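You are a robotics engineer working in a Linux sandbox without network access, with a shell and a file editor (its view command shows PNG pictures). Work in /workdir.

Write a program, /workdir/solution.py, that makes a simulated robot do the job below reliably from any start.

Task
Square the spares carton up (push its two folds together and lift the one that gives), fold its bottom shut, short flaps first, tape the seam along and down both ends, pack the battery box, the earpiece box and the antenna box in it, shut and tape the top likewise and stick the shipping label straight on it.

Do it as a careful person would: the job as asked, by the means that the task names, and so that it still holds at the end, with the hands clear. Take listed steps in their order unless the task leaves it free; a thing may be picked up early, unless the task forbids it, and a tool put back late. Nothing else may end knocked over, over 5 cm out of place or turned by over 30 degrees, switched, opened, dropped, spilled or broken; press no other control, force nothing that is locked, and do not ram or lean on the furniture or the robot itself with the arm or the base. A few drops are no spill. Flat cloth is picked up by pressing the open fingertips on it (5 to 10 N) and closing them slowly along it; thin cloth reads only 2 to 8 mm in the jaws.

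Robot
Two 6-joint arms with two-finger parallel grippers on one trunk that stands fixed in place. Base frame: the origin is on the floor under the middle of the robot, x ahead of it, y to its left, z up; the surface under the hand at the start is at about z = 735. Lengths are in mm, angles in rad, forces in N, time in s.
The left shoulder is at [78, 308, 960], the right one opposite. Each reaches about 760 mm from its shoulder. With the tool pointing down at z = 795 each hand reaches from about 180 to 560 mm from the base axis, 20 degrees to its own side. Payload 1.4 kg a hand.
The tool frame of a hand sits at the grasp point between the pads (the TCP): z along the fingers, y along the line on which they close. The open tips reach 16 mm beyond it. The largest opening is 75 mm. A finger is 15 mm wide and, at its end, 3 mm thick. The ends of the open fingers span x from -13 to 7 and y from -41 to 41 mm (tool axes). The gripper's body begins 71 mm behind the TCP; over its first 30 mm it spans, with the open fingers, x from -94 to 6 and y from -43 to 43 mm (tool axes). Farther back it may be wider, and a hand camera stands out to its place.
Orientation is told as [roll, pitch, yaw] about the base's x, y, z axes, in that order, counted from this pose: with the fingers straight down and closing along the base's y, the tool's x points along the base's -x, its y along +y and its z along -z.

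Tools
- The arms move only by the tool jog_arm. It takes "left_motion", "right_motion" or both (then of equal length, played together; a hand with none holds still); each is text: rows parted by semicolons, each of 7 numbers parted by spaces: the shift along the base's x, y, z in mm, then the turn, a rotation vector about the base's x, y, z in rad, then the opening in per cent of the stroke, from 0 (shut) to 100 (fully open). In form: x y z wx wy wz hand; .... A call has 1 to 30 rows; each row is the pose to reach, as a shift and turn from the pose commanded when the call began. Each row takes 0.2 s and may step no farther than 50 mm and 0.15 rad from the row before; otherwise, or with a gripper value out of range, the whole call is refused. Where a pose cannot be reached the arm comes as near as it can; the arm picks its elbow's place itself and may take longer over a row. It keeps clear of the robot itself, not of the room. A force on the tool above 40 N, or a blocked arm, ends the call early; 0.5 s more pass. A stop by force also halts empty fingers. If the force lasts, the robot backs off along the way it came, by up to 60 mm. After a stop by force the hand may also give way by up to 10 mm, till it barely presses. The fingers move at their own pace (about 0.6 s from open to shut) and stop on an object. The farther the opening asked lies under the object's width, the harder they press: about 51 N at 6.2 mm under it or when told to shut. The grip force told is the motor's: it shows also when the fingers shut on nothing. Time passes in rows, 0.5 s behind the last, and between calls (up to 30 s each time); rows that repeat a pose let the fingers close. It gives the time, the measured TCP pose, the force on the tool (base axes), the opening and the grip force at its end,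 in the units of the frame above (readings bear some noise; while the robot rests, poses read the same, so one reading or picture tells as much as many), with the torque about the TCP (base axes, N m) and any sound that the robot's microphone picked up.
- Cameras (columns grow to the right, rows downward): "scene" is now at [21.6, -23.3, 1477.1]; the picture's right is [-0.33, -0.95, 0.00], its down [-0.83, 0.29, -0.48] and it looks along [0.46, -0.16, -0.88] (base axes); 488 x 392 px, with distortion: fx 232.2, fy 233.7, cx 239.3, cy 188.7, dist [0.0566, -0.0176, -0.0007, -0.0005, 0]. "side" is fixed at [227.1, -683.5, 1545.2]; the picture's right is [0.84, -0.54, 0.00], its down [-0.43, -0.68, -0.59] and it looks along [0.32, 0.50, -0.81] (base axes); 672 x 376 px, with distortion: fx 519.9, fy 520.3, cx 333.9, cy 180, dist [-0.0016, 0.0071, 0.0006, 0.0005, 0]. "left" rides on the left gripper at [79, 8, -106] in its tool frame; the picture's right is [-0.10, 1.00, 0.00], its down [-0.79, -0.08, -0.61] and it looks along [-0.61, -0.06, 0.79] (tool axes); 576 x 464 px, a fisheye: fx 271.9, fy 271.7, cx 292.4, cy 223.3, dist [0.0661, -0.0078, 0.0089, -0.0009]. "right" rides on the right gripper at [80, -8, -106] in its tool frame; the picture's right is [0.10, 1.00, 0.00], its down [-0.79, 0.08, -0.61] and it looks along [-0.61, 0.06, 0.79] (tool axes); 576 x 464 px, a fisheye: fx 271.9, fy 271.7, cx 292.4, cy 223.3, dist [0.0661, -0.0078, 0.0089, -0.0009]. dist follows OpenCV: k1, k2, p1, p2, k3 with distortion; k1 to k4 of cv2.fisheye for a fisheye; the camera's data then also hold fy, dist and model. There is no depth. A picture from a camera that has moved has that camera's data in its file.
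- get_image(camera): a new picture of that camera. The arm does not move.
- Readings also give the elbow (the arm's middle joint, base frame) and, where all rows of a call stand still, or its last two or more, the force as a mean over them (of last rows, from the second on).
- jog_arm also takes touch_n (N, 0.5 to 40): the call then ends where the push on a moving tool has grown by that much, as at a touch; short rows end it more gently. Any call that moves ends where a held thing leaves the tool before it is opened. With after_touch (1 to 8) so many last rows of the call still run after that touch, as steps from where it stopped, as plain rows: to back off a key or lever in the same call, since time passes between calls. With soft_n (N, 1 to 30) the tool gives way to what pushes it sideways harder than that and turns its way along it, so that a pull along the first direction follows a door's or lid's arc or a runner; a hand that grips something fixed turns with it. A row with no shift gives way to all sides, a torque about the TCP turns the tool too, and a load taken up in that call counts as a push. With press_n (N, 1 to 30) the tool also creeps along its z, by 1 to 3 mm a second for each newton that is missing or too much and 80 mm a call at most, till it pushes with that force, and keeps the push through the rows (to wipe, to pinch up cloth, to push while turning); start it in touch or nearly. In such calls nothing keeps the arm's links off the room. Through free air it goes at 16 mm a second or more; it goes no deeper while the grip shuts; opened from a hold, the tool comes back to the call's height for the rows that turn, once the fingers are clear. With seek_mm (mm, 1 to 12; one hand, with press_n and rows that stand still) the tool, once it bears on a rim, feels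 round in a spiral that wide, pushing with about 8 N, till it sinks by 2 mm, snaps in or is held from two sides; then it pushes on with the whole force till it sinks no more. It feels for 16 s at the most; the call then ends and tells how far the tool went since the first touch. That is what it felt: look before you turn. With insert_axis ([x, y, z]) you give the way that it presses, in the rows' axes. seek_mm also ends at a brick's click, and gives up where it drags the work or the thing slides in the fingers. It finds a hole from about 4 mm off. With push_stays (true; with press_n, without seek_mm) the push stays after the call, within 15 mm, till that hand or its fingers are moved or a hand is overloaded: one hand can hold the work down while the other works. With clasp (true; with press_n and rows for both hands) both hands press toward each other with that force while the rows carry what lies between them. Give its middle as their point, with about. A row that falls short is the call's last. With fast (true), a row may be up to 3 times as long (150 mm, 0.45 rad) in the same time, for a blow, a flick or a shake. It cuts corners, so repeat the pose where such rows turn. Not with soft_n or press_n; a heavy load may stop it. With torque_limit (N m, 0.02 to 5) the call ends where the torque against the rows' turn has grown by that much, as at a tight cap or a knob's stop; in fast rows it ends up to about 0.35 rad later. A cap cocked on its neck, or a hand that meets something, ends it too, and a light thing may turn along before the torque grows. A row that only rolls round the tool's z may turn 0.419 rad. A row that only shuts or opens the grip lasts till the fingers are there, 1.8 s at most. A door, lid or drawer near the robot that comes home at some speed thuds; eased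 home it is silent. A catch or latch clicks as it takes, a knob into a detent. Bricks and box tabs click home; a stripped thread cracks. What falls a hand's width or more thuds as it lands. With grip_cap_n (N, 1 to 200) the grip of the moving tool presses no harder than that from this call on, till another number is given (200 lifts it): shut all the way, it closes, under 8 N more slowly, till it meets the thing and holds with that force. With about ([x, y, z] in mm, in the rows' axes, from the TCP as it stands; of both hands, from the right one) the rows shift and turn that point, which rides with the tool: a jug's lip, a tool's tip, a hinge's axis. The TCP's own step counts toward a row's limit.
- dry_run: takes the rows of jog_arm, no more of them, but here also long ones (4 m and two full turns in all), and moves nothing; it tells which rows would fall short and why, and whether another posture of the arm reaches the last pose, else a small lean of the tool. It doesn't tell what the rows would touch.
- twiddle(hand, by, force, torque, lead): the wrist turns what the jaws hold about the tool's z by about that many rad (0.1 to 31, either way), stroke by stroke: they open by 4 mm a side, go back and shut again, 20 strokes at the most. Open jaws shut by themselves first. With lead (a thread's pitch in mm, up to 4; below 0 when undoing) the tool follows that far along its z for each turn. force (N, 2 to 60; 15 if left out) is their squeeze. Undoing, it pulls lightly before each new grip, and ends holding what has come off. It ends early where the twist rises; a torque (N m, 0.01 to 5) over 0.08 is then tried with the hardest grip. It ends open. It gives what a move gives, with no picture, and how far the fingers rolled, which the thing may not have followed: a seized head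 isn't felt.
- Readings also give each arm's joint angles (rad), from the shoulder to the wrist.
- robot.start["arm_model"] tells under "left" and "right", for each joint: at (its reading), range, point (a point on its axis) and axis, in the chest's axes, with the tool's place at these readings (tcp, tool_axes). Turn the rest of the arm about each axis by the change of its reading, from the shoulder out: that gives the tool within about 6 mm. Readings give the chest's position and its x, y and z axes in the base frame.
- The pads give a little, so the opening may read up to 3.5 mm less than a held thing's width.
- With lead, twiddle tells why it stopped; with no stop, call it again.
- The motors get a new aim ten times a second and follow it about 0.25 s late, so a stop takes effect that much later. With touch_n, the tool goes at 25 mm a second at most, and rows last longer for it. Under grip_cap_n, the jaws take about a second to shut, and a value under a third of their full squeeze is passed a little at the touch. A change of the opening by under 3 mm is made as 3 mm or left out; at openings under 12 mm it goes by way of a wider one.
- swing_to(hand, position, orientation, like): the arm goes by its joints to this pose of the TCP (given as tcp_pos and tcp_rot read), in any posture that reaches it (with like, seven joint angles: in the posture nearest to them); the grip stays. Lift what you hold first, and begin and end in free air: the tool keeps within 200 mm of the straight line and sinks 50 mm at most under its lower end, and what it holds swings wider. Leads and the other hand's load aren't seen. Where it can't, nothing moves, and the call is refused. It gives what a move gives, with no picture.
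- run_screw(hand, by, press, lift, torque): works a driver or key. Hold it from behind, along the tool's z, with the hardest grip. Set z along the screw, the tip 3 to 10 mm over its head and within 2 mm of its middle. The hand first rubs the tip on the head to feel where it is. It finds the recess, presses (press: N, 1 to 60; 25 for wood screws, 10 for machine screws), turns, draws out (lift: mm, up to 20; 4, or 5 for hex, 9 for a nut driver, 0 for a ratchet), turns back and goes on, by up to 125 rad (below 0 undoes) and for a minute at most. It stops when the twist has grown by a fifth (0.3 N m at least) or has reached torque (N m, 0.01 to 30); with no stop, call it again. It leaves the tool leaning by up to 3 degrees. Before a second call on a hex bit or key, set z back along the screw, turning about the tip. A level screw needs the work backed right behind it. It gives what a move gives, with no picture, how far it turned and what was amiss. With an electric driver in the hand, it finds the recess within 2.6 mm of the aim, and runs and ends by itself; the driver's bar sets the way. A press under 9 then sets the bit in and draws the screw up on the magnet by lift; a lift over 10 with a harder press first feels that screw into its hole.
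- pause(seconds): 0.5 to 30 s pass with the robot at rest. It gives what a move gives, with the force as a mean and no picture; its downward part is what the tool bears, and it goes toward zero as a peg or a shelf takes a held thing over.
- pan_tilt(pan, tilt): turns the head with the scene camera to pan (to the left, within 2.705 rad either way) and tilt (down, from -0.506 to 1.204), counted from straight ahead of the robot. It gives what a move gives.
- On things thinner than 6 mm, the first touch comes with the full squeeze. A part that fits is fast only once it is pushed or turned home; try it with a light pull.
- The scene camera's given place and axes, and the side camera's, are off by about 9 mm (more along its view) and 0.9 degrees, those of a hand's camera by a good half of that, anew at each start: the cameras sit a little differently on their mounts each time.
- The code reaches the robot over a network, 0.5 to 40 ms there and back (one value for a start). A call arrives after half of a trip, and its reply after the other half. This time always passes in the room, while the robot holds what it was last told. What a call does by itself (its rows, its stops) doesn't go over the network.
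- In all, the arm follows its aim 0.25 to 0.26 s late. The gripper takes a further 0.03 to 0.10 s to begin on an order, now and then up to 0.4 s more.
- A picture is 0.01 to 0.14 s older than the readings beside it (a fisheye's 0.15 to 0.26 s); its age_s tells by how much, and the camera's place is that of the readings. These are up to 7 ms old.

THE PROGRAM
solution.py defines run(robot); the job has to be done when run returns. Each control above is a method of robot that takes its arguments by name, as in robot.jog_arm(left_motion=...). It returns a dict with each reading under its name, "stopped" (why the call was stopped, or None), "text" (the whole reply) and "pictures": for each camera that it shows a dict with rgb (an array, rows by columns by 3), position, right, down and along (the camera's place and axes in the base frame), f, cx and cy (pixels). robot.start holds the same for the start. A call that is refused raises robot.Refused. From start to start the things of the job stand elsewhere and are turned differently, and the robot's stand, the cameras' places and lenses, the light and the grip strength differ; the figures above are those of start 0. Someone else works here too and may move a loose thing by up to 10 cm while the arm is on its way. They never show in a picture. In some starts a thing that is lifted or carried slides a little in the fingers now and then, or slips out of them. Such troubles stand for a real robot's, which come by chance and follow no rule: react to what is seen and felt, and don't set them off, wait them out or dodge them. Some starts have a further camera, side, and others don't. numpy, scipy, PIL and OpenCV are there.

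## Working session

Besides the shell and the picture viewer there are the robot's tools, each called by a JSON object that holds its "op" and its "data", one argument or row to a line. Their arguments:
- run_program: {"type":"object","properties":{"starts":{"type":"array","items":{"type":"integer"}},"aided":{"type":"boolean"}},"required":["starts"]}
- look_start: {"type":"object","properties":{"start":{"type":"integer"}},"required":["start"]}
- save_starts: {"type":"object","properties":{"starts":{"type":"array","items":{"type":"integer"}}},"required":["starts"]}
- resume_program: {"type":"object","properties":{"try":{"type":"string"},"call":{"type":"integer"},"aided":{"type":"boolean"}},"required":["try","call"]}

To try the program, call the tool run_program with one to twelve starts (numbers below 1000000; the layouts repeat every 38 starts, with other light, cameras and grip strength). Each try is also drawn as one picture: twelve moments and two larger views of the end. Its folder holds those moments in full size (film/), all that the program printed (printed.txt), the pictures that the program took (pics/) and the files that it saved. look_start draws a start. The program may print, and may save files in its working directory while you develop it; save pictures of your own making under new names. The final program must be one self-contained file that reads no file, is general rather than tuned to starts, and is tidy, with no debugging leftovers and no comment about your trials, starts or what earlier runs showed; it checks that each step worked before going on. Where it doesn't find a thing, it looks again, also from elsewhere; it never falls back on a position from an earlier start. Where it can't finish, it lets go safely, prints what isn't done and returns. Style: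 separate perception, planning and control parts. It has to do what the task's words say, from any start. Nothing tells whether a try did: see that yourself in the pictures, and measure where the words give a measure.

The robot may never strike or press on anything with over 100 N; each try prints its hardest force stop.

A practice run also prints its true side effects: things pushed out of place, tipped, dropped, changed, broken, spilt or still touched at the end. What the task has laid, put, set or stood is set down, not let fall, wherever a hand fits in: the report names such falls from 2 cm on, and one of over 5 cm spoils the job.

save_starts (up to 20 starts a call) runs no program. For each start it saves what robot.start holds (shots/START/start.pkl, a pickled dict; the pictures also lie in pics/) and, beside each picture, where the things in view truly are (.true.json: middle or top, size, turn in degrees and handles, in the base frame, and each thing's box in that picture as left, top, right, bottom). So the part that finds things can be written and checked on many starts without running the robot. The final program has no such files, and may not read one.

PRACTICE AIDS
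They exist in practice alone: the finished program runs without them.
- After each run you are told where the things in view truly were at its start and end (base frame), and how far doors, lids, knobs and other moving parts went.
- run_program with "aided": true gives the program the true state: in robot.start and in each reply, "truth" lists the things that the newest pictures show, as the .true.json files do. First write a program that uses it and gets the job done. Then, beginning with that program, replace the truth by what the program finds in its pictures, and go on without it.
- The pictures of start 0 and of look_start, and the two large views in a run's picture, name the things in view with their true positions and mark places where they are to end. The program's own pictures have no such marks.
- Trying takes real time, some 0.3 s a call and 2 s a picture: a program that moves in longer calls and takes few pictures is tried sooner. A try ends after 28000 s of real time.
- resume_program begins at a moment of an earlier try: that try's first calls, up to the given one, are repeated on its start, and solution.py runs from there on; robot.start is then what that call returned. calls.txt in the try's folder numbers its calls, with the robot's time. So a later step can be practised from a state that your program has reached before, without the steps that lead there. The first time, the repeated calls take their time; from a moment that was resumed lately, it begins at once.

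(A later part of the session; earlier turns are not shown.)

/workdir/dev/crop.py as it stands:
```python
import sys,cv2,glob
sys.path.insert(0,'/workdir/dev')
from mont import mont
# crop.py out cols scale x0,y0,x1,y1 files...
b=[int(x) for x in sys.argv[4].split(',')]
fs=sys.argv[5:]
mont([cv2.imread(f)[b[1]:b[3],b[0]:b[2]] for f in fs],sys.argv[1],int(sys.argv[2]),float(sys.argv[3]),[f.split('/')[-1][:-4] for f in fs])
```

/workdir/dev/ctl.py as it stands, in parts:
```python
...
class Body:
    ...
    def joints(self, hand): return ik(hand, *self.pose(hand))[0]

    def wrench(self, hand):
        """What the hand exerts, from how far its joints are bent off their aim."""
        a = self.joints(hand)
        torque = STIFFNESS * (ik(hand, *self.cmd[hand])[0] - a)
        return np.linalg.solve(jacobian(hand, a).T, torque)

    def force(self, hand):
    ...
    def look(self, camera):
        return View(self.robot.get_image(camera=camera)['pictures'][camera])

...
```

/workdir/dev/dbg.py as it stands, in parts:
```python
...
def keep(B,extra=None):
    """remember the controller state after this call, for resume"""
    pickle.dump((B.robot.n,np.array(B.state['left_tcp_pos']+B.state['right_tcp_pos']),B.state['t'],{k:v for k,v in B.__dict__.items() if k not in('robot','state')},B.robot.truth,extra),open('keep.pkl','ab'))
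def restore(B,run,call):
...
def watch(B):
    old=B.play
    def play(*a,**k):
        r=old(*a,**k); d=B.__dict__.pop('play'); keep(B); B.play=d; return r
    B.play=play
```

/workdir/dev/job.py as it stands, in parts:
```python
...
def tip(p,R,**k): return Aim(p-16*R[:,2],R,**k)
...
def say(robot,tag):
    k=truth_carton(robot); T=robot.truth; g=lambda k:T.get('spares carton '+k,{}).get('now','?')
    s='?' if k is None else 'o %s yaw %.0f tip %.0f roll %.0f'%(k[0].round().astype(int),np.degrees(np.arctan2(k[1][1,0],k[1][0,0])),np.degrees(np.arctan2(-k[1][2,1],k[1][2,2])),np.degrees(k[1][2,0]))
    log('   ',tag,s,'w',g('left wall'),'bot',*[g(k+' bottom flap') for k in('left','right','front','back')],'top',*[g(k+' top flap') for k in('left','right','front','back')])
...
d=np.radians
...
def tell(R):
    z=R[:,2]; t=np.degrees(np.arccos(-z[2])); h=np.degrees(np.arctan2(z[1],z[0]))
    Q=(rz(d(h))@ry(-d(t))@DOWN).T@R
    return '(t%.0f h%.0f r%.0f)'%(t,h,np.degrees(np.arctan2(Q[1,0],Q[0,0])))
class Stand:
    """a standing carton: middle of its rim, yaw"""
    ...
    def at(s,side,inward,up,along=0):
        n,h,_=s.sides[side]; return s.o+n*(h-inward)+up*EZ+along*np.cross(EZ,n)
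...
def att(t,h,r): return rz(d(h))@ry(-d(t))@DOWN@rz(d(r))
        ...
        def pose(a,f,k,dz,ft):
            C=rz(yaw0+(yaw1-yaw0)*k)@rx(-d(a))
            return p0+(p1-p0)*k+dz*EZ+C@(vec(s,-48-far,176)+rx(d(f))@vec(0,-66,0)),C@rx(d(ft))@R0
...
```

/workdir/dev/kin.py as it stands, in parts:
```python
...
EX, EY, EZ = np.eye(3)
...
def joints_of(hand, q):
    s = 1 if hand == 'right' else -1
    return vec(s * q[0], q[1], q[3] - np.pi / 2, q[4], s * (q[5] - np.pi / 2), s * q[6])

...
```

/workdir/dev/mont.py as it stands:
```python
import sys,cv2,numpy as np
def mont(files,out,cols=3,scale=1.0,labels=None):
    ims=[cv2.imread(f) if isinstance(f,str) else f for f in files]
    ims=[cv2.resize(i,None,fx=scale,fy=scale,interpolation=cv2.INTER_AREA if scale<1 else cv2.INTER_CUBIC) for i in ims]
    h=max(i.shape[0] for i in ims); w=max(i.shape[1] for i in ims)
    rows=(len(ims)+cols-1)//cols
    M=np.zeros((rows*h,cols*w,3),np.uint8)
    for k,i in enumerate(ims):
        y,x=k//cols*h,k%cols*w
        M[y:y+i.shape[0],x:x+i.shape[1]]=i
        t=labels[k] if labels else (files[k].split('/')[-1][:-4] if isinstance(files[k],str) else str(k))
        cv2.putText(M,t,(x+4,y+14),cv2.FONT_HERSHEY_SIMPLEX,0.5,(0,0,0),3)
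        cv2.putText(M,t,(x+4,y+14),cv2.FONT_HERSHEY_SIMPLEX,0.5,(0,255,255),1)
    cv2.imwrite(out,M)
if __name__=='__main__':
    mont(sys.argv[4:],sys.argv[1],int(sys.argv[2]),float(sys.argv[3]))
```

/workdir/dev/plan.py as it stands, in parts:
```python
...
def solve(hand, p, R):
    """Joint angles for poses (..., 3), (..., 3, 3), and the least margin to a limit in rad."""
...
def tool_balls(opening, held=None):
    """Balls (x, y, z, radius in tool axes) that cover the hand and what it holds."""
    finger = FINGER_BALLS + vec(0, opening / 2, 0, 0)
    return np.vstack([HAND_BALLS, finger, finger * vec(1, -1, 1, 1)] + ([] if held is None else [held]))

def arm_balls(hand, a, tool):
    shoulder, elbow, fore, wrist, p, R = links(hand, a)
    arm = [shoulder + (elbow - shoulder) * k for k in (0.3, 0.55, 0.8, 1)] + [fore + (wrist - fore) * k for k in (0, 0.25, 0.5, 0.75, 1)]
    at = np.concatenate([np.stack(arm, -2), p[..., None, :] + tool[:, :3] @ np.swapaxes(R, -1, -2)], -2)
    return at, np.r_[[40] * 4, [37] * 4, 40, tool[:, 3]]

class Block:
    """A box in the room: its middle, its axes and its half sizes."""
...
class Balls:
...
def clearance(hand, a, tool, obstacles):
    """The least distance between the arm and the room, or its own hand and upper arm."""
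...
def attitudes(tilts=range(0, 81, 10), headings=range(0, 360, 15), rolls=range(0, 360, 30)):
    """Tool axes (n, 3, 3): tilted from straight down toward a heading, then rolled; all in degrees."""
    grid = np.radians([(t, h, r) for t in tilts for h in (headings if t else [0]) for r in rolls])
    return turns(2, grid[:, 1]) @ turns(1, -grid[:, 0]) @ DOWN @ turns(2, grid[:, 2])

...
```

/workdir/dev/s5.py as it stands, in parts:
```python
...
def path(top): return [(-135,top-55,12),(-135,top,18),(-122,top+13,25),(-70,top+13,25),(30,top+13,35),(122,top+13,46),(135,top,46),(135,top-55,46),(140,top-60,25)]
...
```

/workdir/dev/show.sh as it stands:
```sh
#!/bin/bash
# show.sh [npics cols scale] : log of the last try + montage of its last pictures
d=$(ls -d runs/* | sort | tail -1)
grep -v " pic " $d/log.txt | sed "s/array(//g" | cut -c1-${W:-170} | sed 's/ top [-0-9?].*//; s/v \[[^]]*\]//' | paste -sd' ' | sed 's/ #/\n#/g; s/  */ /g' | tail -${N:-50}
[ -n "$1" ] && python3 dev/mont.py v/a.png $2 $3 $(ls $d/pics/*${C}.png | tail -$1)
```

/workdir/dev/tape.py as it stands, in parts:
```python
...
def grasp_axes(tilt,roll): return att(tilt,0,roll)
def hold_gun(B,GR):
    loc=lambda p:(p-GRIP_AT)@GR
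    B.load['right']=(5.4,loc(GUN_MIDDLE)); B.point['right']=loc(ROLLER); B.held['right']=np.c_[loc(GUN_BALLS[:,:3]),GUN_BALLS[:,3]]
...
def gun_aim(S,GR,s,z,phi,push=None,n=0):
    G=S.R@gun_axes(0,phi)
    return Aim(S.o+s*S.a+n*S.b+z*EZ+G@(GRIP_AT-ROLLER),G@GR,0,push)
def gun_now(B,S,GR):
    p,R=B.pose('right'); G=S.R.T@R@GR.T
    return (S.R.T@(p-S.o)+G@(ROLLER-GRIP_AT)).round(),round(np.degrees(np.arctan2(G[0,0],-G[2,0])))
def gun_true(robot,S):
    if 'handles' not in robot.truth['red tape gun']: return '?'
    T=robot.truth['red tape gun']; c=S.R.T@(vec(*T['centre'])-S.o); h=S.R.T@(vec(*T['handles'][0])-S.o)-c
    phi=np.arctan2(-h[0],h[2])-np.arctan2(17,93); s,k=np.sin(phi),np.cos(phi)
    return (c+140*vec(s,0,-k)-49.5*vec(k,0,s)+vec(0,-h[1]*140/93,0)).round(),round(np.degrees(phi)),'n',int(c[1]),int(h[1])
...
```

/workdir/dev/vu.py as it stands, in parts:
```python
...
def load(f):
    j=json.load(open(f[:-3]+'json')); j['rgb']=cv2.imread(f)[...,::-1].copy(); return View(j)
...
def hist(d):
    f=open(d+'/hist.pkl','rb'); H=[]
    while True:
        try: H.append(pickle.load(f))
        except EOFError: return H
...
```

View /workdir/v/a.png

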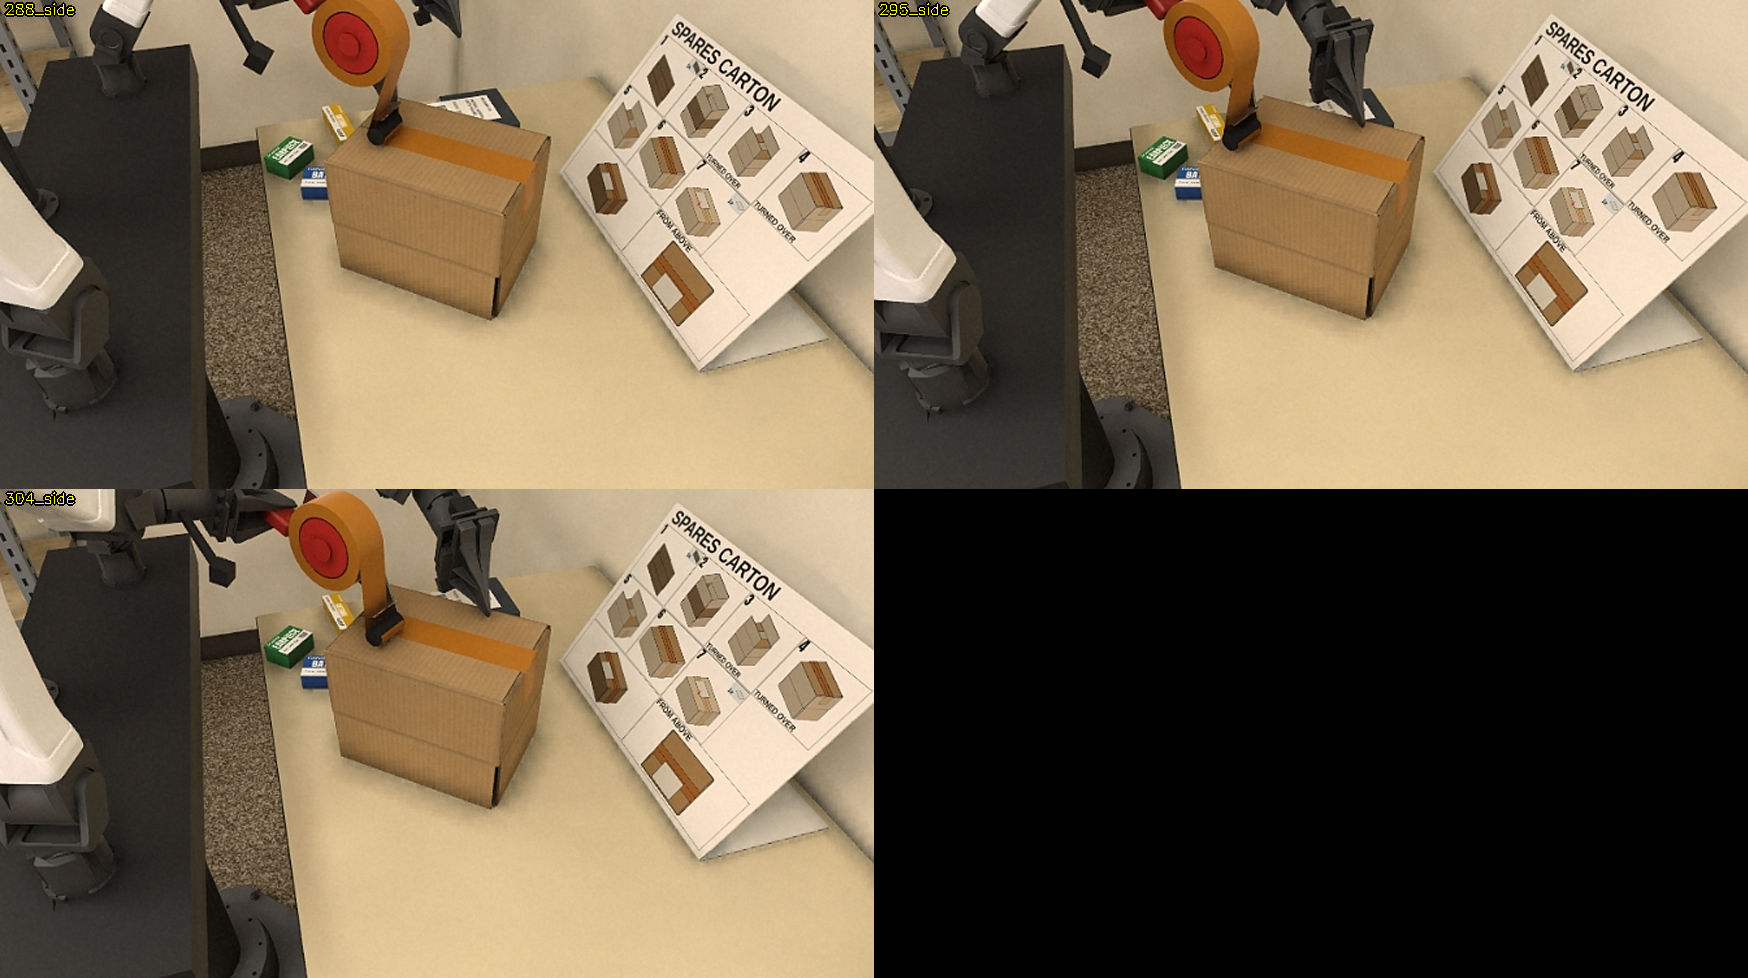

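```bash
cd /workdir; cat dev/vu.py; cat > dev/t1.py <<'E'
import sys; sys.path.insert(0,'/workdir/dev')
from tape import *
from vu import hist
GR=grasp_axes(18,180)
class Q: pass
B=Q(); B.load={};B.point={};B.held={}; hold_gun(B,GR)
for n,name,kw,r in hist('runs/049_start14'):
    if name=='jog_arm' and n>=238:
        aL=joints_of('left',r['left_joint angles']); aR=joints_of('right',r['right_joint angles'])
        L,rl=arm_balls('left',aL,tool_balls(0)); R,rr=arm_balls('right',aR,tool_balls(22,B.held['right']))
        D=np.linalg.norm(L[:,None]-R[None],axis=-1)-rl[:,None]-rr[None]; i,j=np.unravel_index(D.argmin(),D.shape)
        print(n,'%.0f'%D.min(),i,j,len(R),L[i],R[j],R[-1],'%.0f'%D[:,-1].min(),D[:,-1].argmin(),r['left_elbow'],np.degrees(aL))
    if name=='get_image' and n>=238: print([ (t['centre'],t.get('handles')) for t in r.get('truth',[]) if 'gun' in t['name']])
E
python3 dev/t1.py; python3 dev/mont.py v/a.png 2 1.6 $(ls runs/049*/pics/*scene.png | tail -6 | head -2)
```

```text
import sys,glob,json,cv2,pickle,os
sys.path.insert(0,'/workdir/dev')
from cam import *; from mont import mont
np.set_printoptions(precision=1,suppress=True,linewidth=200)
def load(f):
    j=json.load(open(f[:-3]+'json')); j['rgb']=cv2.imread(f)[...,::-1].copy(); return View(j)
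def last(): return sorted(glob.glob('/workdir/runs/*'),key=lambda s:int(s.split('/')[-1].split('_')[0]))[-1]
def hist(d):
    f=open(d+'/hist.pkl','rb'); H=[]
    while True:
        try: H.append(pickle.load(f))
        except EOFError: return H
def ortho(V,c,z,size,res=0.5,yaw=0,grid=20):
    """image up = +x, left=+y"""
    a=np.arange(size[0]/2,-size[0]/2,-res); b=np.arange(size[1]/2,-size[1]/2,-res)
    A,Bm=np.meshgrid(a,b,indexing='ij')
    P=np.stack([A,Bm,0*A],-1)@rz(yaw).T+vec(c[0],c[1],z)
    im=V.sample(P)[...,::-1].copy()
    if grid:
        for g in range(-1000,1000,grid):
            r=int(round((size[0]/2-g)/res)); cc=int(round((size[1]/2-g)/res))
            if 0<=r<im.shape[0]:
                im[r,::4]=(255,255,0); cv2.putText(im,str(g),(0,r),0,0.35,(255,0,0),1)
            if 0<=cc<im.shape[1]:
                im[::4,cc]=(255,255,0); cv2.putText(im,str(g),(cc,im.shape[0]-4),0,0.35,(255,0,0),1)
    return im
238 47 8 23 32 [ 482.6  103.6 1062.2] [ 397.9  -14.3 1058.9] [ 298.9   68.3 1173.8] 60 4 [262.0, 206.0, 1128.9] [-24.9  50.2 -21.1   3.5  52.5  25.6]
[([385.0, -5.0, 1073.0], [[329.0, 49.0, 1128.0]])]
240 49 4 31 32 [ 318.3  180.6 1157.4] [ 282.3   83.6 1166.1] [ 282.3   83.6 1166.1] 49 4 [262.0, 206.0, 1128.9] [-24.8  50.2 -20.9   3.2  52.5  25.7]
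[([368.0, 3.0, 1070.0], [[313.0, 61.0, 1121.0]])]
242 48 4 31 32 [ 319.2  182.4 1157.4] [ 276.7   88.6 1159.9] [ 276.7   88.6 1159.9] 48 4 [262.9, 208.1, 1129.1] [-24.4  50.2 -20.9   3.2  52.5  25.7]
[([359.0, 0.0, 1067.0], [[307.0, 63.0, 1116.0]])]
[([359.0, 0.0, 1067.0], [[307.0, 63.0, 1116.0]])]
245 46 4 31 32 [ 319.4  182.9 1157.4] [ 266.5   96.8 1149.1] [ 266.5   96.8 1149.1] 46 4 [262.9, 208.1, 1129.1] [-24.3  50.2 -20.9   3.2  52.5  25.7]
[([352.0, 5.0, 1063.0], [[298.0, 69.0, 1107.0]])]
247 41 3 31 32 [ 262.7  207.5 1129. ] [ 254.2  108.8 1123.1] [ 254.2  108.8 1123.1] 41 3 [263.0, 206.9, 1129.0] [-24.5  50.2 -20.9   3.2  52.5  25.7]
[([346.0, 15.0, 1052.0], [[286.0, 81.0, 1086.0]])]
249 48 3 31 32 [ 262.7  207.5 1129. ] [ 259.9  103.9 1108.3] [ 259.9  103.9 1108.3] 48 3 [263.0, 206.9, 1129.0] [-24.5  50.2 -20.9   3.2  52.5  25.7]
[([350.0, 7.0, 1046.0], [[290.0, 75.0, 1073.0]])]
251 51 3 31 32 [ 262.7  207.5 1129. ] [ 261.1  103.5 1097.4] [ 261.1  103.5 1097.4] 51 3 [263.0, 206.9, 1129.0] [-24.5  50.2 -20.9   3.2  52.5  25.7]
[([353.0, 5.0, 1041.0], [[293.0, 74.0, 1064.0]])]
[([353.0, 5.0, 1041.0], [[293.0, 74.0, 1064.0]])]
```

View /workdir/v/a.png

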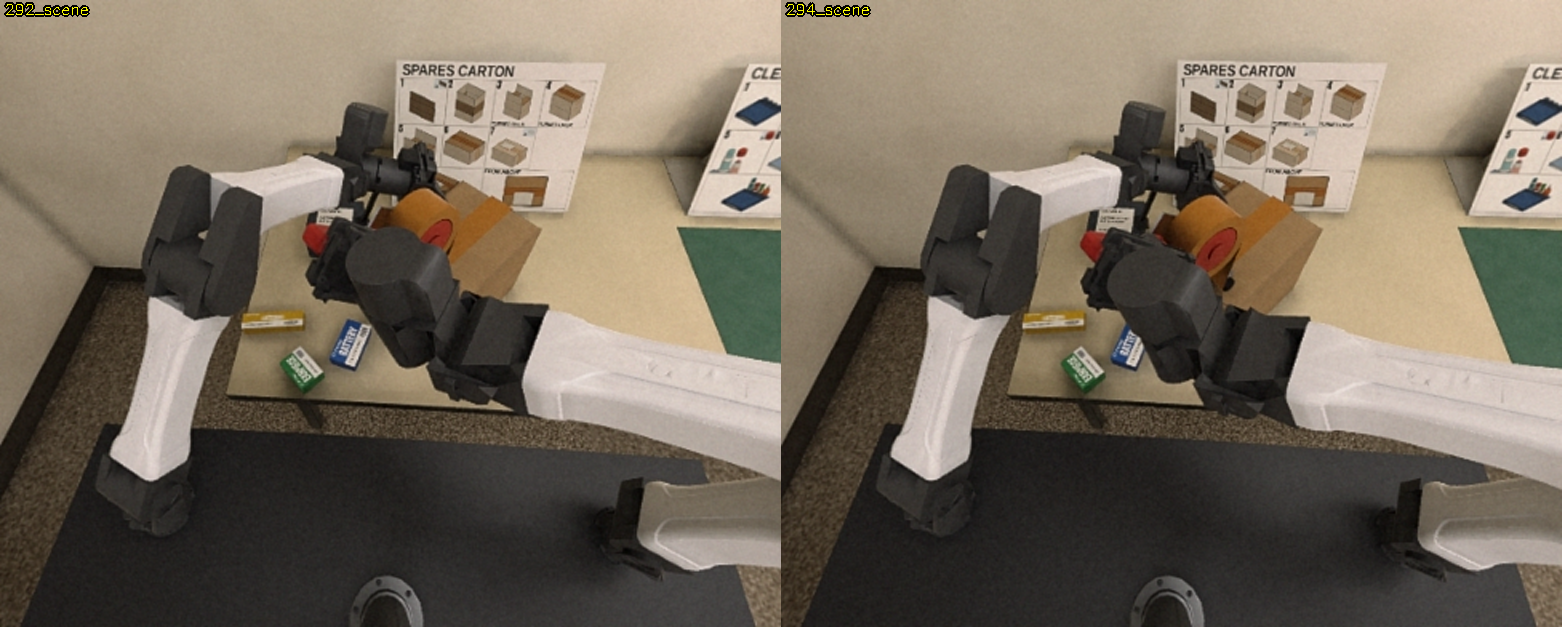

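```bash
cd /workdir; cat > dev/t1.py <<'E'
import sys; sys.path.insert(0,'/workdir/dev')
from tape import *
from vu import hist
H={n:r for n,name,kw,r in hist('runs/049_start14') if name=='jog_arm'}
f=open('runs/049_start14/keep.pkl','rb'); S=Stand(488,-98,920,d(-41))
while True:
    try: k=pickle.load(f)
    except EOFError: break
    if k[0]<235: continue
    B=Body.__new__(Body); B.__dict__.update(k[3]); B.state=H[k[0]]
    p,R=B.pose('right'); w=B.wrench('right'); W,m=B.load['right']; w=w-np.r_[W*EZ,np.cross(R@m,W*EZ)]
    print(k[0],'tcp',S.R.T@(p-S.o),'F',S.R.T@w[:3],'M',S.R.T@w[3:],'| left F',S.R.T@vec(*B.state['left_wrist_force']),np.degrees(ik('left',*B.cmd['left'])[0]-B.joints('left')))
print(H[245]['text'])
E
python3 dev/t1.py; python3 dev/crop.py v/a.png 2 3 150,0,450,130 $(ls runs/049*/pics/*side.png | tail -2)
```

```text
235 tcp [-196.2    6.8  188.2] F [-2.1  0.9 -6.6] M [-341.5  835.4 -327. ] | left F [-1.  -1.3 -1.1] [-0.1  0.7 -1.2  0.8  0.1  0.4]
238 tcp [-196.4    6.9  188.1] F [-2.1  1.1 -6.4] M [-433.   836.7 -348.4] | left F [ 2.   0.7 16.1] [ 0.1  7.2  4.7 13.6 -6.  -0.1]
240 tcp [-216.2    4.5  182.8] F [-5.4  1.7 -5.1] M [-435.5  335.5 -503. ] | left F [-0.5 -0.3 15.6] [ 0.   7.3  4.3 14.1 -5.8 -0. ]
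242 tcp [-221.4    0.2  178.4] F [-7.8  2.5 -4. ] M [-100.2 -181.8 -251.5] | left F [-0.5 -0.6 16.1] [-0.4  7.2  4.5 13.9 -5.9 -0.1]
245 tcp [-231.    -1.1  171.6] F [-6.7  1.7 -5.4] M [1058.3 -796.2 -118.3] | left F [-0.8  0.5 16.7] [-0.5  7.2  4.5 13.8 -5.9 -0.1]
247 tcp [-241.9   -0.7  154.1] F [-0.7  0.  -4.6] M [ 883.9 -367.6  -40.2] | left F [-1.7  0.3 15.5] [-0.3  7.1  4.7 13.7 -6.  -0.2]
249 tcp [-231.1   -3.2  142.9] F [-0.3 -0.3 -7. ] M [1076.8 -238.6  -54.7] | left F [-0.5 -0.7 16.1] [-0.3  7.1  4.7 13.7 -6.  -0.2]
251 tcp [-228.4   -2.5  135. ] F [ -1.3   1.1 -12.2] M [1614.5 -111.5 -360.4] | left F [-0.9 -0.2 16.8] [-0.3  7.1  4.7 13.8 -6.  -0.2]
t: 353.6
left_tcp_pos: [561.9, -58.9, 925.7]
left_tcp_rot: [-0.058, -1.237, -1.36]
left_wrist_force: [-0.3, 0.9, 16.7]
left_torque: [-0.21, -0.08, 0.06]
left_width: 0.0
left_grip_force: 38.7
left_joint angles: [0.424, 0.876, 0.0, 1.206, 0.056, 0.654, -0.449]
left_elbow: [262.9, 208.1, 1129.1]
right_tcp_pos: [312.9, 52.7, 1091.6]
right_tcp_rot: [-1.308, -0.698, 1.902]
right_wrist_force: [1.0, -10.0, -4.9]
right_torque: [0.42, 0.2, 0.24]
right_width: 21.9
right_grip_force: 51.3
right_joint angles: [1.258, -0.063, 0.0, 2.077, -0.171, 2.307, -0.672]
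right_elbow: [60.8, -296.8, 1222.9]
right joints allow a turn about the tool's z of: [0.0, -0.524]
the left forearm leant on something, up to 11 N
chest position: [-0.3, -0.0, 960.0]
chest axes: [[1.0, 0.0, 0.0003], [0.0, 1.0, -0.0001], [-0.0003, 0.0001, 1.0]]
head pan, tilt: [0.056, 1.037]
```

View /workdir/v/a.png

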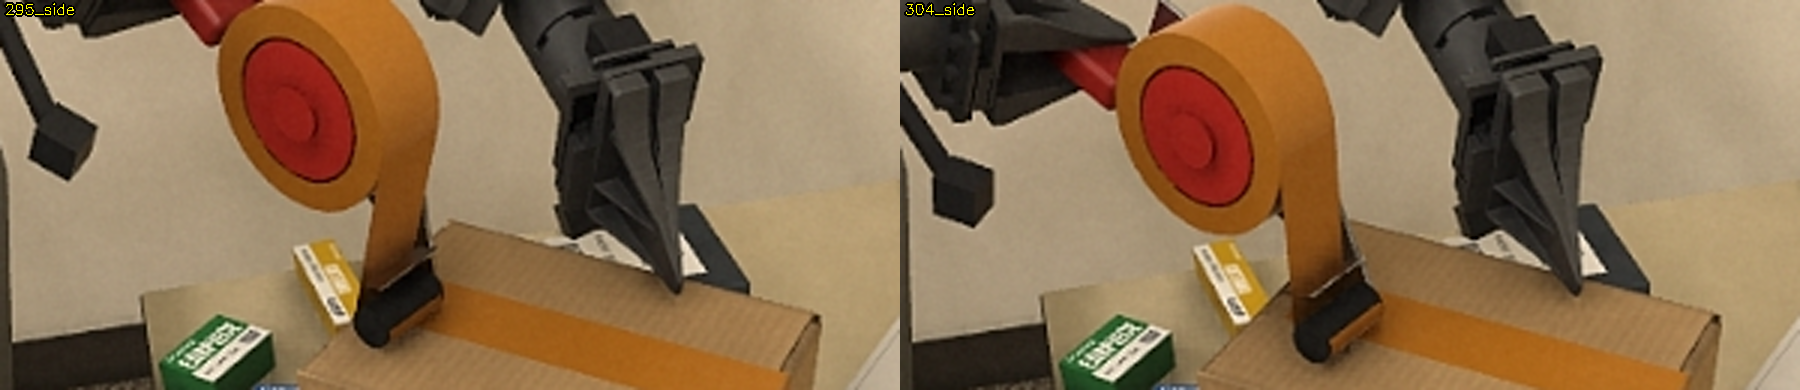

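```bash
cd /workdir; cat > dev/t1.py <<'E'
import sys; sys.path.insert(0,'/workdir/dev')
from tape import *
GR=grasp_axes(18,180)
class Q: pass
B=Q(); B.load={};B.point={};B.held={}; hold_gun(B,GR)
for x,y,yaw in((488,-98,-41),(490,-140,-41),(490,-180,-41),(490,-140,-30),(490,-140,-55),(520,-140,-41)):
 for rim in(920,835):
  S=Stand(x,y,rim,d(yaw))
  path=[(-60,20,38),(-110,20,42),(-150,0,44),(-150,-50,44),(-150,-50,30)]
  A=[gun_aim(S,GR,*w) for w in path]
  a,m=solve('right',np.array([x.p for x in A]),np.array([x.R for x in A]))
  tb=tool_balls(22,B.held['right']); at,r=arm_balls('right',a,tb); out='%s reach %.2f plat %.0f '%((x,y,yaw,rim),m.min(),clearance('right',a,tb,[]).min())
  O=Balls(at.reshape(-1,3),np.tile(r,len(A)))
  for s in(-60,-30,0,30):
      n=65
      R=attitudes(range(30,81,5),range(0,360,10),(0,))
      T=S.o+s*S.a+n*S.b+12*EZ; p=T-16*R[...,2]
      al,ml=solve('left',p,R); L,rl=arm_balls('left',al,tool_balls(0)); g=O.gap(L)-rl
      g[:,:9]-=45; sc=np.minimum(g.min(-1),ml*100); sc=np.minimum(sc,20+clearance('left',al,tool_balls(0),[Block(S.o-60*EZ,S.R,(124,89,50))]))
      i=sc.argmax(); out+=' | s%d %.0f %s'%(s,sc[i],tell(R[i]))
  print(out)
E
python3 dev/t1.py
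```

```text
(488, -98, -41, 920) reach 0.82 plat 31  | s-60 27 (t80 h-90 r-0) | s-30 21 (t80 h-90 r-0) | s0 12 (t80 h-100 r0) | s30 8 (t80 h-100 r0)
(488, -98, -41, 835) reach 0.63 plat 31  | s-60 32 (t80 h-90 r-0) | s-30 29 (t80 h-90 r-0) | s0 18 (t75 h-90 r-0) | s30 9 (t80 h-100 r0)
(490, -140, -41, 920) reach 0.68 plat 33  | s-60 32 (t70 h-100 r0) | s-30 33 (t80 h-90 r-0) | s0 30 (t80 h-90 r-0) | s30 26 (t80 h-90 r-0)
(490, -140, -41, 835) reach 0.49 plat 33  | s-60 32 (t70 h-100 r0) | s-30 35 (t70 h-100 r0) | s0 32 (t80 h-90 r-0) | s30 23 (t80 h-90 r-0)
(490, -180, -41, 920) reach 0.56 plat 44  | s-60 32 (t75 h-100 r0) | s-30 37 (t80 h-90 r-0) | s0 36 (t80 h-90 r-0) | s30 24 (t80 h-90 r-0)
(490, -180, -41, 835) reach 0.34 plat 44  | s-60 32 (t75 h-100 r0) | s-30 37 (t80 h-90 r-0) | s0 37 (t80 h-90 r-0) | s30 29 (t80 h-90 r-0)
(490, -140, -30, 920) reach 0.47 plat 56  | s-60 33 (t80 h-90 r-0) | s-30 39 (t70 h-100 r0) | s0 39 (t70 h-90 r-0) | s30 39 (t70 h-80 r-0)
(490, -140, -30, 835) reach 0.23 plat 40  | s-60 33 (t80 h-90 r-0) | s-30 39 (t70 h-100 r0) | s0 39 (t70 h-90 r-0) | s30 39 (t70 h-80 r-0)
(490, -140, -55, 920) reach 0.73 plat 60  | s-60 -21 (t80 h-100 r0) | s-30 -32 (t80 h-100 r0) | s0 -35 (t80 h-100 r0) | s30 -39 (t80 h-100 r0)
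(490, -140, -55, 835) reach 0.73 plat 59  | s-60 -4 (t75 h-100 r0) | s-30 -21 (t80 h-100 r0) | s0 -30 (t70 h-90 r-0) | s30 -42 (t75 h-100 r0)
(520, -140, -41, 920) reach 0.71 plat 63  | s-60 32 (t80 h-90 r-0) | s-30 29 (t80 h-90 r-0) | s0 24 (t80 h-90 r-0) | s30 13 (t80 h-90 r-0)
(520, -140, -41, 835) reach 0.53 plat 63  | s-60 32 (t70 h-100 r0) | s-30 32 (t80 h-90 r-0) | s0 25 (t80 h-90 r-0) | s30 19 (t80 h-90 r-0)
```

```bash
cd /workdir; cat > solution.py <<'E'
import sys
sys.path.insert(0,'/workdir/dev')
from tape import *
def run(robot):
    robot=Spy(robot); B=Body(robot); restore(B,'049',235); watch(B)
    A={'s+':90,'s-':90,'l+':90,'l-':90}; S=Stand(488,-98,920,d(-41)); GR=grasp_axes(18,180)
    def at(*w,**k):
        B.go(right=gun_aim(S,GR,*w,**k),step=8,turn=0.05); B.look('scene')
        log('   ',w,gun_now(B,S,GR),gun_true(robot,S),S.R.T@B.force('right')); say(robot,'')
    P=lambda s,z:s*S.a+z*EZ
    R=att(78,-90,0); T=S.o-45*S.a+68*S.b+10*EZ
    B.go(left=[tip(T+40*EZ+30*S.b,R),tip(T,R),tip(T,R,push=-18*EZ)],step=25); B.look('scene'); say(robot,'hold2'); log(B.force('left'))
    at(-115,24,40,push=P(-1,-7)); at(-135,22,41,push=P(-1,-5));B.look('side'); at(-150,15,42,push=P(0,-3)); at(-155,0,43,push=P(3,-1)); at(-155,-20,44,push=P(6,-1)); at(-155,-45,44,push=P(6,-1)); B.look('side')
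E
python3 dev/fake.py 049 235 | tail -3
```

```text
fake ok
```

{"op": "resume_program", "data": {
  "try": "049_start14",
  "call": 235,
  "aided": true
}}

```text
start 14: the program ran to its end; ended at 357 s after 16 calls; force stops 0; side effects: ship carton back bottom is still touched; ship gun is still touched; picture: runs/050_start14/film.png
truly, at the start (base frame, mm): spares carton middle [450.0, -95.0, 737.0], turned -90.0 degrees; battery box middle [361.0, 78.0, 749.0], turned -26.0 degrees; spares carton inside top [405.0, -95.0, 823.0], turned -90.0 degrees; earpiece box middle [301.0, 179.0, 751.0], turned 46.0 degrees; antenna box middle [401.0, 253.0, 748.0], turned -83.0 degrees; shipping label middle [600.0, 150.0, 810.0], turned -90.0 degrees; spares carton front bottom flap middle [356.0, -95.0, 737.0], turned to 0.0 degrees (shut 90.0, open 0.0); spares carton left bottom flap middle [360.0, -60.0, 744.0], turned to 0.0 degrees (shut 90.0, open 0.0); spares carton back bottom flap middle [356.0, -265.0, 747.0], turned to 0.0 degrees (shut 90.0, open 0.0); spares carton left wall middle [450.0, -60.0, 744.0], turned to 2.0 degrees (shut 90.0, open 0.0); spares carton right bottom flap middle [360.0, -300.0, 740.0], turned to -0.0 degrees (shut 90.0, open 0.0); spares carton back wall middle [450.0, -265.0, 747.0], turned to 178.0 degrees (shut 90.0, open 0.0); spares carton right wall middle [450.0, -300.0, 740.0], turned to 2.0 degrees (shut 90.0, open 0.0); label feeder middle [626.0, 150.0, 772.0], turned -90.0 degrees; spares carton left top flap middle [540.0, -60.0, 744.0], turned to 0.0 degrees (shut 90.0, open 0.0); spares carton front top flap middle [544.0, -95.0, 737.0], turned to 0.0 degrees (shut 90.0, open 0.0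)
truly, at the end (base frame, mm): spares carton middle [431.0, -164.0, 871.0], turned -41.0 degrees; battery box middle [359.0, 92.0, 749.0], turned -17.0 degrees; spares carton inside top [488.0, -98.0, 916.0], turned -41.0 degrees; earpiece box middle [301.0, 179.0, 751.0], turned 46.0 degrees; antenna box middle [401.0, 253.0, 748.0], turned -83.0 degrees; shipping label middle [600.0, 150.0, 810.0], turned -90.0 degrees; spares carton back bottom flap middle [516.0, -64.0, 922.0], turned to 90.3 degrees (shut 90.0, open 0.0); red tape gun middle [352.0, 2.0, 1050.0], turned -51.0 degrees; spares carton left bottom flap middle [429.0, -46.0, 918.0], turned to 90.0 degrees (shut 90.0, open 0.0); spares carton back wall middle [545.0, -32.0, 871.0], turned to 89.6 degrees (shut 90.0, open 0.0); spares carton left wall middle [396.0, -17.0, 871.0], turned to 90.4 degrees (shut 90.0, open 0.0); spares carton front bottom flap middle [460.0, -131.0, 922.0], turned to 90.2 degrees (shut 90.0, open 0.0); spares carton right bottom flap middle [547.0, -150.0, 918.0], turned to 90.0 degrees (shut 90.0, open 0.0); spares carton back top flap middle [544.0, -32.0, 778.0], turned to 0.7 degrees (shut 90.0, open 0.0); spares carton left top flap middle [397.0, -18.0, 782.0], turned to 1.2 degrees (shut 90.0, open 0.0); spares carton right wall middle [580.0, -178.0, 871.0], turned to 90.4 degrees (shut 90.0, open 0.0)
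truly, parts that move: spares carton front bottom flap turns from 90 (shut) to 0 (open) degrees: 0 at the start, 0 to 90.3 on the way, 90.2 at the end; spares carton left bottom flap turns from 90 (shut) to 0 (open) degrees: 0 at the start, 0 to 90.3 on the way, 90 at the end; spares carton back bottom flap turns from 90 (shut) to 0 (open) degrees: 0 at the start, 0 to 90.3 on the way, 90.3 at the end; spares carton left wall turns from 90 (shut) to 0 (open) degrees: 2 at the start, 2 to 90.4 on the way, 90.4 at the end; spares carton right bottom flap turns from 90 (shut) to 0 (open) degrees: -0 at the start, -0 to 90.2 on the way, 90 at the end; spares carton back wall turns from 90 (shut) to 0 (open) degrees: 178 at the start, 89.6 to 178 on the way, 89.6 at the end; spares carton right wall turns from 90 (shut) to 0 (open) degrees: 2 at the start, 2 to 90.4 on the way, 90.4 at the end; spares carton left top flap turns from 90 (shut) to 0 (open) degrees: 0 at the start, 0 to 1.2 on the way, 1.2 at the end
```

```bash
cd /workdir; W=140 dev/show.sh; python3 dev/crop.py v/a.png 2 2.5 120,0,450,200 $(ls $(ls -d runs/* | tail -1)/pics/*side.png | tail -2)
```

```text
restore err 0.19999999999998863
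#236 t349 L [499 2 926] F[-2 0 15] w0.0 hold2 o [488 -98 871] yaw -41 tip 90 roll -0 w 90.4 bot 90.0 90.1 90.3 90.3 [ -0.5 -0.4 -16.9]
#238 t350 R [ 328 49 1110] F[ 1 -2 0] w21.9 {'heard': 'rip'} (-115, 24, 40) ([-120., 2., 19.]), 39) ([-101., -6., 17.]), 43, 'n', 1, 4) [-1.3 -1.1 -5.7] o [488 -98 871] yaw -41 tip 90 roll -0 w 90.4 bot 90.0 90.1 90.3 90.3
#240 t351 R [ 306 66 1105] F[ 0 -1 -2] w21.9 (-135, 22, 41) ([-149., 2., 13.]), 39) ([-132., -4., 9.]), 42, 'n', 1, 3) [ 0.4 0.4 -4.5] o [488 -98 871] yaw -41 tip 90 roll -0 w 90.4 bot 90.0 90.1 90.3 90.3
#243 t353 R [ 296 74 1092] F[ 1 4 -2] w21.9 (-150, 15, 42) ([-155., -3., 4.]), 41) ([-138., -6., 2.]), 45, 'n', 0, 4) [ 0.3 -0.1 -1.3] o [488 -98 871] yaw -41 tip 90 roll -0 w 90.4 bot 90.0 90.0 90.3 90.3
#245 t354 R [ 296 72 1094] F[-1 2 0] w21.9 (-155, 0, 43) ([-142., -1., 14.]), 45) ([-128., -7., 12.]), 49, 'n', 0, 4) [ 2.6 0.6 -2.9] o [488 -98 871] yaw -41 tip 90 roll 0 w 90.4 bot 90.0 90.0 90.2 90.3
#247 t355 R [ 311 49 1075] F[0 2 0] w21.9 (-155, -20, 44) ([-94., -28., 15.]), 54) ([-78., -35., 19.]), 58, 'n', -14, 13) [ 0.8 -0.1 -4.4] o [488 -98 871] yaw -41 tip 90 roll 0 w 90.4 bot 90.0 90.0 90.2 90.3
#249 t357 R [ 314 48 1069] F[-1 0 5] w21.9 (-155, -45, 44) ([-86., -24., 12.]), 55) ([-72., -35., 17.]), 60, 'n', -13, 14) [ 1.3 0.3 -7.8] o [488 -98 871] yaw -41 tip 90 roll 0 w 90.4 bot 90.0 90.0 90.2 90.3
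```

View /workdir/v/a.png

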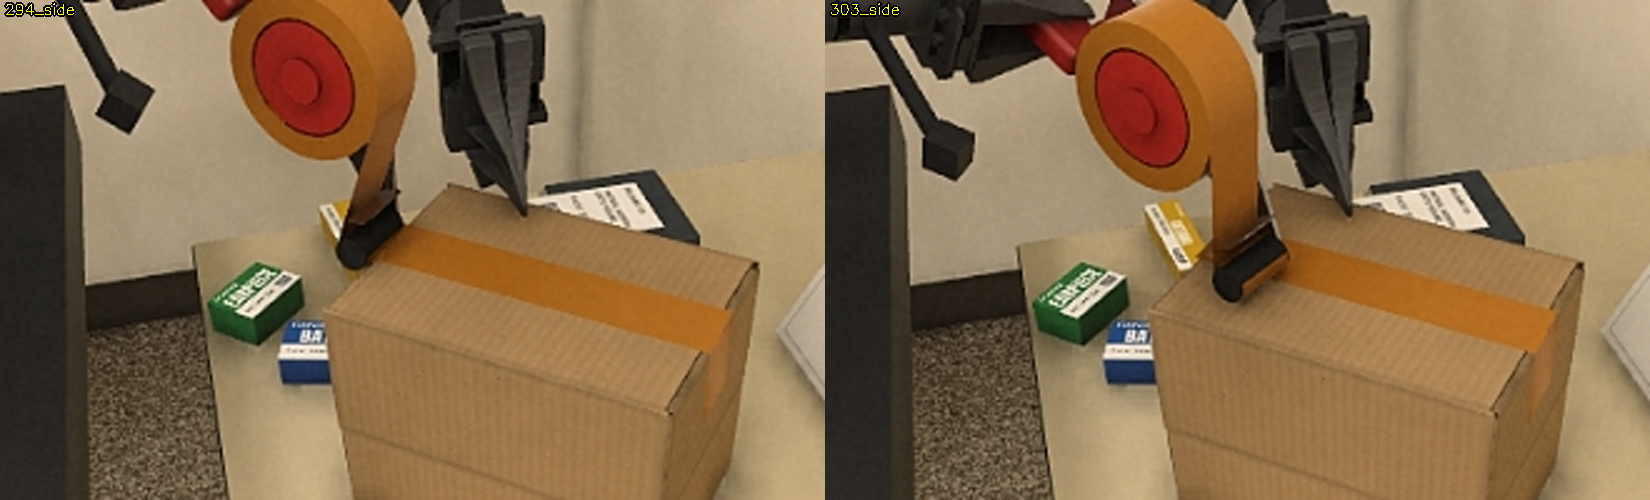

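```bash
cd /workdir
cat > solution.py <<'E'
import sys
sys.path.insert(0,'/workdir/dev')
from tape import *
def run(robot):
    robot=Spy(robot); B=Body(robot); restore(B,'050',243); watch(B)
    S=Stand(488,-98,920,d(-41)); GR=grasp_axes(18,180)
    def at(*w,**k):
        B.go(right=gun_aim(S,GR,*w,**k),step=8,turn=0.05); B.look('scene')
        log('   ',w,gun_now(B,S,GR),gun_true(robot,S),S.R.T@B.force('right')); say(robot,'')
    P=lambda s,z:s*S.a+z*EZ
    at(-155,-8,43,push=P(0,-2)); at(-155,-10,43,push=P(3,-2));  at(-155,-12,43,push=P(6,-2)); at(-155,-30,44,push=P(6.5,-1.5)); at(-155,-50,44,push=P(6.5,-1.5)); B.look('side'); B.look('right')
    for phi in(38,33,28,23):
        at(-155,-50,phi,push=P(6.5,-1.5))
    B.look('side'); B.look('right')
E
python3 dev/fake.py 050 243 | tail -3
```

```text
fake ok
```

{"op": "resume_program", "data": {
  "try": "050_start14",
  "call": 243,
  "aided": true
}}

```text
start 14: the program ran to its end; ended at 363 s after 22 calls; force stops 0; side effects: ship carton back bottom is still touched; ship gun is still touched; picture: runs/051_start14/film.png
truly, at the start (base frame, mm): spares carton middle [450.0, -95.0, 737.0], turned -90.0 degrees; battery box middle [361.0, 78.0, 749.0], turned -26.0 degrees; spares carton inside top [405.0, -95.0, 823.0], turned -90.0 degrees; earpiece box middle [301.0, 179.0, 751.0], turned 46.0 degrees; antenna box middle [401.0, 253.0, 748.0], turned -83.0 degrees; shipping label middle [600.0, 150.0, 810.0], turned -90.0 degrees; spares carton front bottom flap middle [356.0, -95.0, 737.0], turned to 0.0 degrees (shut 90.0, open 0.0); spares carton left bottom flap middle [360.0, -60.0, 744.0], turned to 0.0 degrees (shut 90.0, open 0.0); spares carton back bottom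 flap middle [356.0, -265.0, 747.0], turned to 0.0 degrees (shut 90.0, open 0.0); spares carton left wall middle [450.0, -60.0, 744.0], turned to 2.0 degrees (shut 90.0, open 0.0); spares carton right bottom flap middle [360.0, -300.0, 740.0], turned to -0.0 degrees (shut 90.0, open 0.0); spares carton back wall middle [450.0, -265.0, 747.0], turned to 178.0 degrees (shut 90.0, open 0.0); spares carton right wall middle [450.0, -300.0, 740.0], turned to 2.0 degrees (shut 90.0, open 0.0); label feeder middle [626.0, 150.0, 772.0], turned -90.0 degrees; spares carton left top flap middle [540.0, -60.0, 744.0], turned to 0.0 degrees (shut 90.0, open 0.0); spares carton front top flap middle [544.0, -95.0, 737.0], turned to 0.0 degrees (shut 90.0, open 0.0)
truly, at the end (base frame, mm): spares carton middle [442.0, -170.0, 871.0], turned -40.0 degrees; battery box middle [359.0, 92.0, 749.0], turned -17.0 degrees; spares carton inside top [498.0, -103.0, 916.0], turned -40.0 degrees; earpiece box middle [301.0, 179.0, 751.0], turned 46.0 degrees; antenna box middle [401.0, 253.0, 748.0], turned -83.0 degrees; shipping label middle [600.0, 150.0, 810.0], turned -90.0 degrees; spares carton back bottom flap middle [525.0, -69.0, 922.0], turned to 90.3 degrees (shut 90.0, open 0.0); red tape gun middle [374.0, 6.0, 1022.0], turned -44.0 degrees; spares carton left bottom flap middle [437.0, -52.0, 918.0], turned to 90.0 degrees (shut 90.0, open 0.0); spares carton back wall middle [552.0, -36.0, 871.0], turned to 89.6 degrees (shut 90.0, open 0.0); spares carton left wall middle [404.0, -24.0, 871.0], turned to 90.4 degrees (shut 90.0, open 0.0); spares carton front bottom flap middle [470.0, -137.0, 922.0], turned to 90.2 degrees (shut 90.0, open 0.0); spares carton right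 bottom flap middle [557.0, -153.0, 918.0], turned to 90.0 degrees (shut 90.0, open 0.0); spares carton back top flap middle [552.0, -36.0, 778.0], turned to 1.4 degrees (shut 90.0, open 0.0); spares carton left top flap middle [404.0, -25.0, 782.0], turned to 1.2 degrees (shut 90.0, open 0.0); spares carton right wall middle [591.0, -181.0, 871.0], turned to 90.4 degrees (shut 90.0, open 0.0)
truly, parts that move: spares carton front bottom flap turns from 90 (shut) to 0 (open) degrees: 0 at the start, 0 to 90.3 on the way, 90.2 at the end; spares carton left bottom flap turns from 90 (shut) to 0 (open) degrees: 0 at the start, 0 to 90 on the way, 90 at the end; spares carton back bottom flap turns from 90 (shut) to 0 (open) degrees: 0 at the start, 0 to 90.3 on the way, 90.3 at the end; spares carton left wall turns from 90 (shut) to 0 (open) degrees: 2 at the start, 2 to 90.4 on the way, 90.4 at the end; spares carton right bottom flap turns from 90 (shut) to 0 (open) degrees: -0 at the start, -0 to 90.1 on the way, 90 at the end; spares carton back wall turns from 90 (shut) to 0 (open) degrees: 178 at the start, 89.6 to 178 on the way, 89.6 at the end; spares carton right wall turns from 90 (shut) to 0 (open) degrees: 2 at the start, 2 to 90.4 on the way, 90.4 at the end; spares carton left top flap turns from 90 (shut) to 0 (open) degrees: 0 at the start, 0 to 1.2 on the way, 1.2 at the end
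```

```bash
cd /workdir; W=140 dev/show.sh; D=$(ls -d runs/* | tail -1); python3 dev/mont.py v/a.png 2 1.2 $D/pics/*side.png $D/pics/*right.png
```

```text
restore err 0.19999999999998863
#244 t354 R [ 290 79 1074] F[ 2 2 -3] w21.9 (-155, -8, 43) ([-161., 1., -13.]), 42) ([-142., -5., -15.]), 46, 'n', 1, 4) [ 0.6 0.1 -1.3] o [488 -98 871] yaw -41 tip 90 roll -0 w 90.4 bot 90.0 90.0 90.2 90.3
#246 t355 R [ 294 75 1070] F[ 0 3 -1] w21.9 (-155, -10, 43) ([-150., -4., -13.]), 43) ([-136., -8., -15.]), 47, 'n', 0, 4) [ 2.1 -0.6 -1.1] o [488 -98 871] yaw -41 tip 90 roll 0 w 90.4 bot 90.0 90.0 90.2 90.3
#248 t356 R [ 295 74 1070] F[-2 4 -3] w21.9 {'heard': 'rip'} (-155, -12, 43) ([-148., -5., -12.]), 44) ([-136., -8., -16.]), 47, 'n', 0, 4) [ 5.4 0. -1.4] o [488 -98 871] yaw -41 tip 90 roll 0 w 90.4 bot 90.0 90.0 90.2 90.3
#250 t357 R [ 293 77 1054] F[-4 4 -2] w21.9 (-155, -30, 44) ([-148., -3., -27.]), 45) ([-134., -6., -28.]), 49, 'n', 0, 4) [ 6.2 0.5 -1.7] o [488 -98 871] yaw -41 tip 90 roll 0 w 90.4 bot 90.0 90.0 90.2 90.3
#252 t358 R [ 293 76 1033] F[-4 3 -2] w21.9 {'heard': 'rip'} (-155, -50, 44) ([-148., -3., -47.]), 45) ([-134., -6., -48.]), 49, 'n', 0, 4) [ 6.2 0.4 -1.8] o [488 -98 871] yaw -41 tip 90 roll 0 w 90.4 bot 90.0 90.0 90.2 90.3
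#256 t360 R [ 306 66 1042] F[-5 9 -4] w21.9 (-155, -50, 38) ([-147., -1., -48.]), 40) ([-135., -5., -53.]), 42, 'n', 0, 3) [ 5. -1.3 -1. ] o [488 -98 871] yaw -41 tip 90 roll 0 w 90.4 bot 90.0 90.0 90.2 90.3
#258 t361 R [ 314 58 1052] F[-4 8 -4] w21.9 {'heard': 'snap'} (-155, -50, 33) ([-148., 0., -45.]), 35) ([-137., -4., -52.]), 38, 'n', 0, 2) [ 5.3 -0.7 -1.7] o [489 -98 871] yaw -41 tip 90 roll -0 w 90.4 bot 90.0 90.0 90.2 90.3
#260 t362 R [ 331 44 1061] F[-6 3 -4] w21.9 (-155, -50, 28) ([-141., 3., -42.]), 31) ([-130., -5., -49.]), 33, 'n', 0, 3) [ 4.5 -1.7 -1.1] o [ 498 -102 871] yaw -40 tip 90 roll 0 w 90.4 bot 90.0 90.0 90.2 90.3
#262 t363 R [ 343 36 1072] F[-6 3 -4] w21.9 (-155, -50, 23) ([-142., 7., -37.]), 26) ([-131., 2., -45.]), 28, 'n', 3, 1) [ 5.1 -0.4 -2.6] o [ 497 -103 871] yaw -40 tip 90 roll 0 w 90.4 bot 90.0 90.0 90.2 90.3
```

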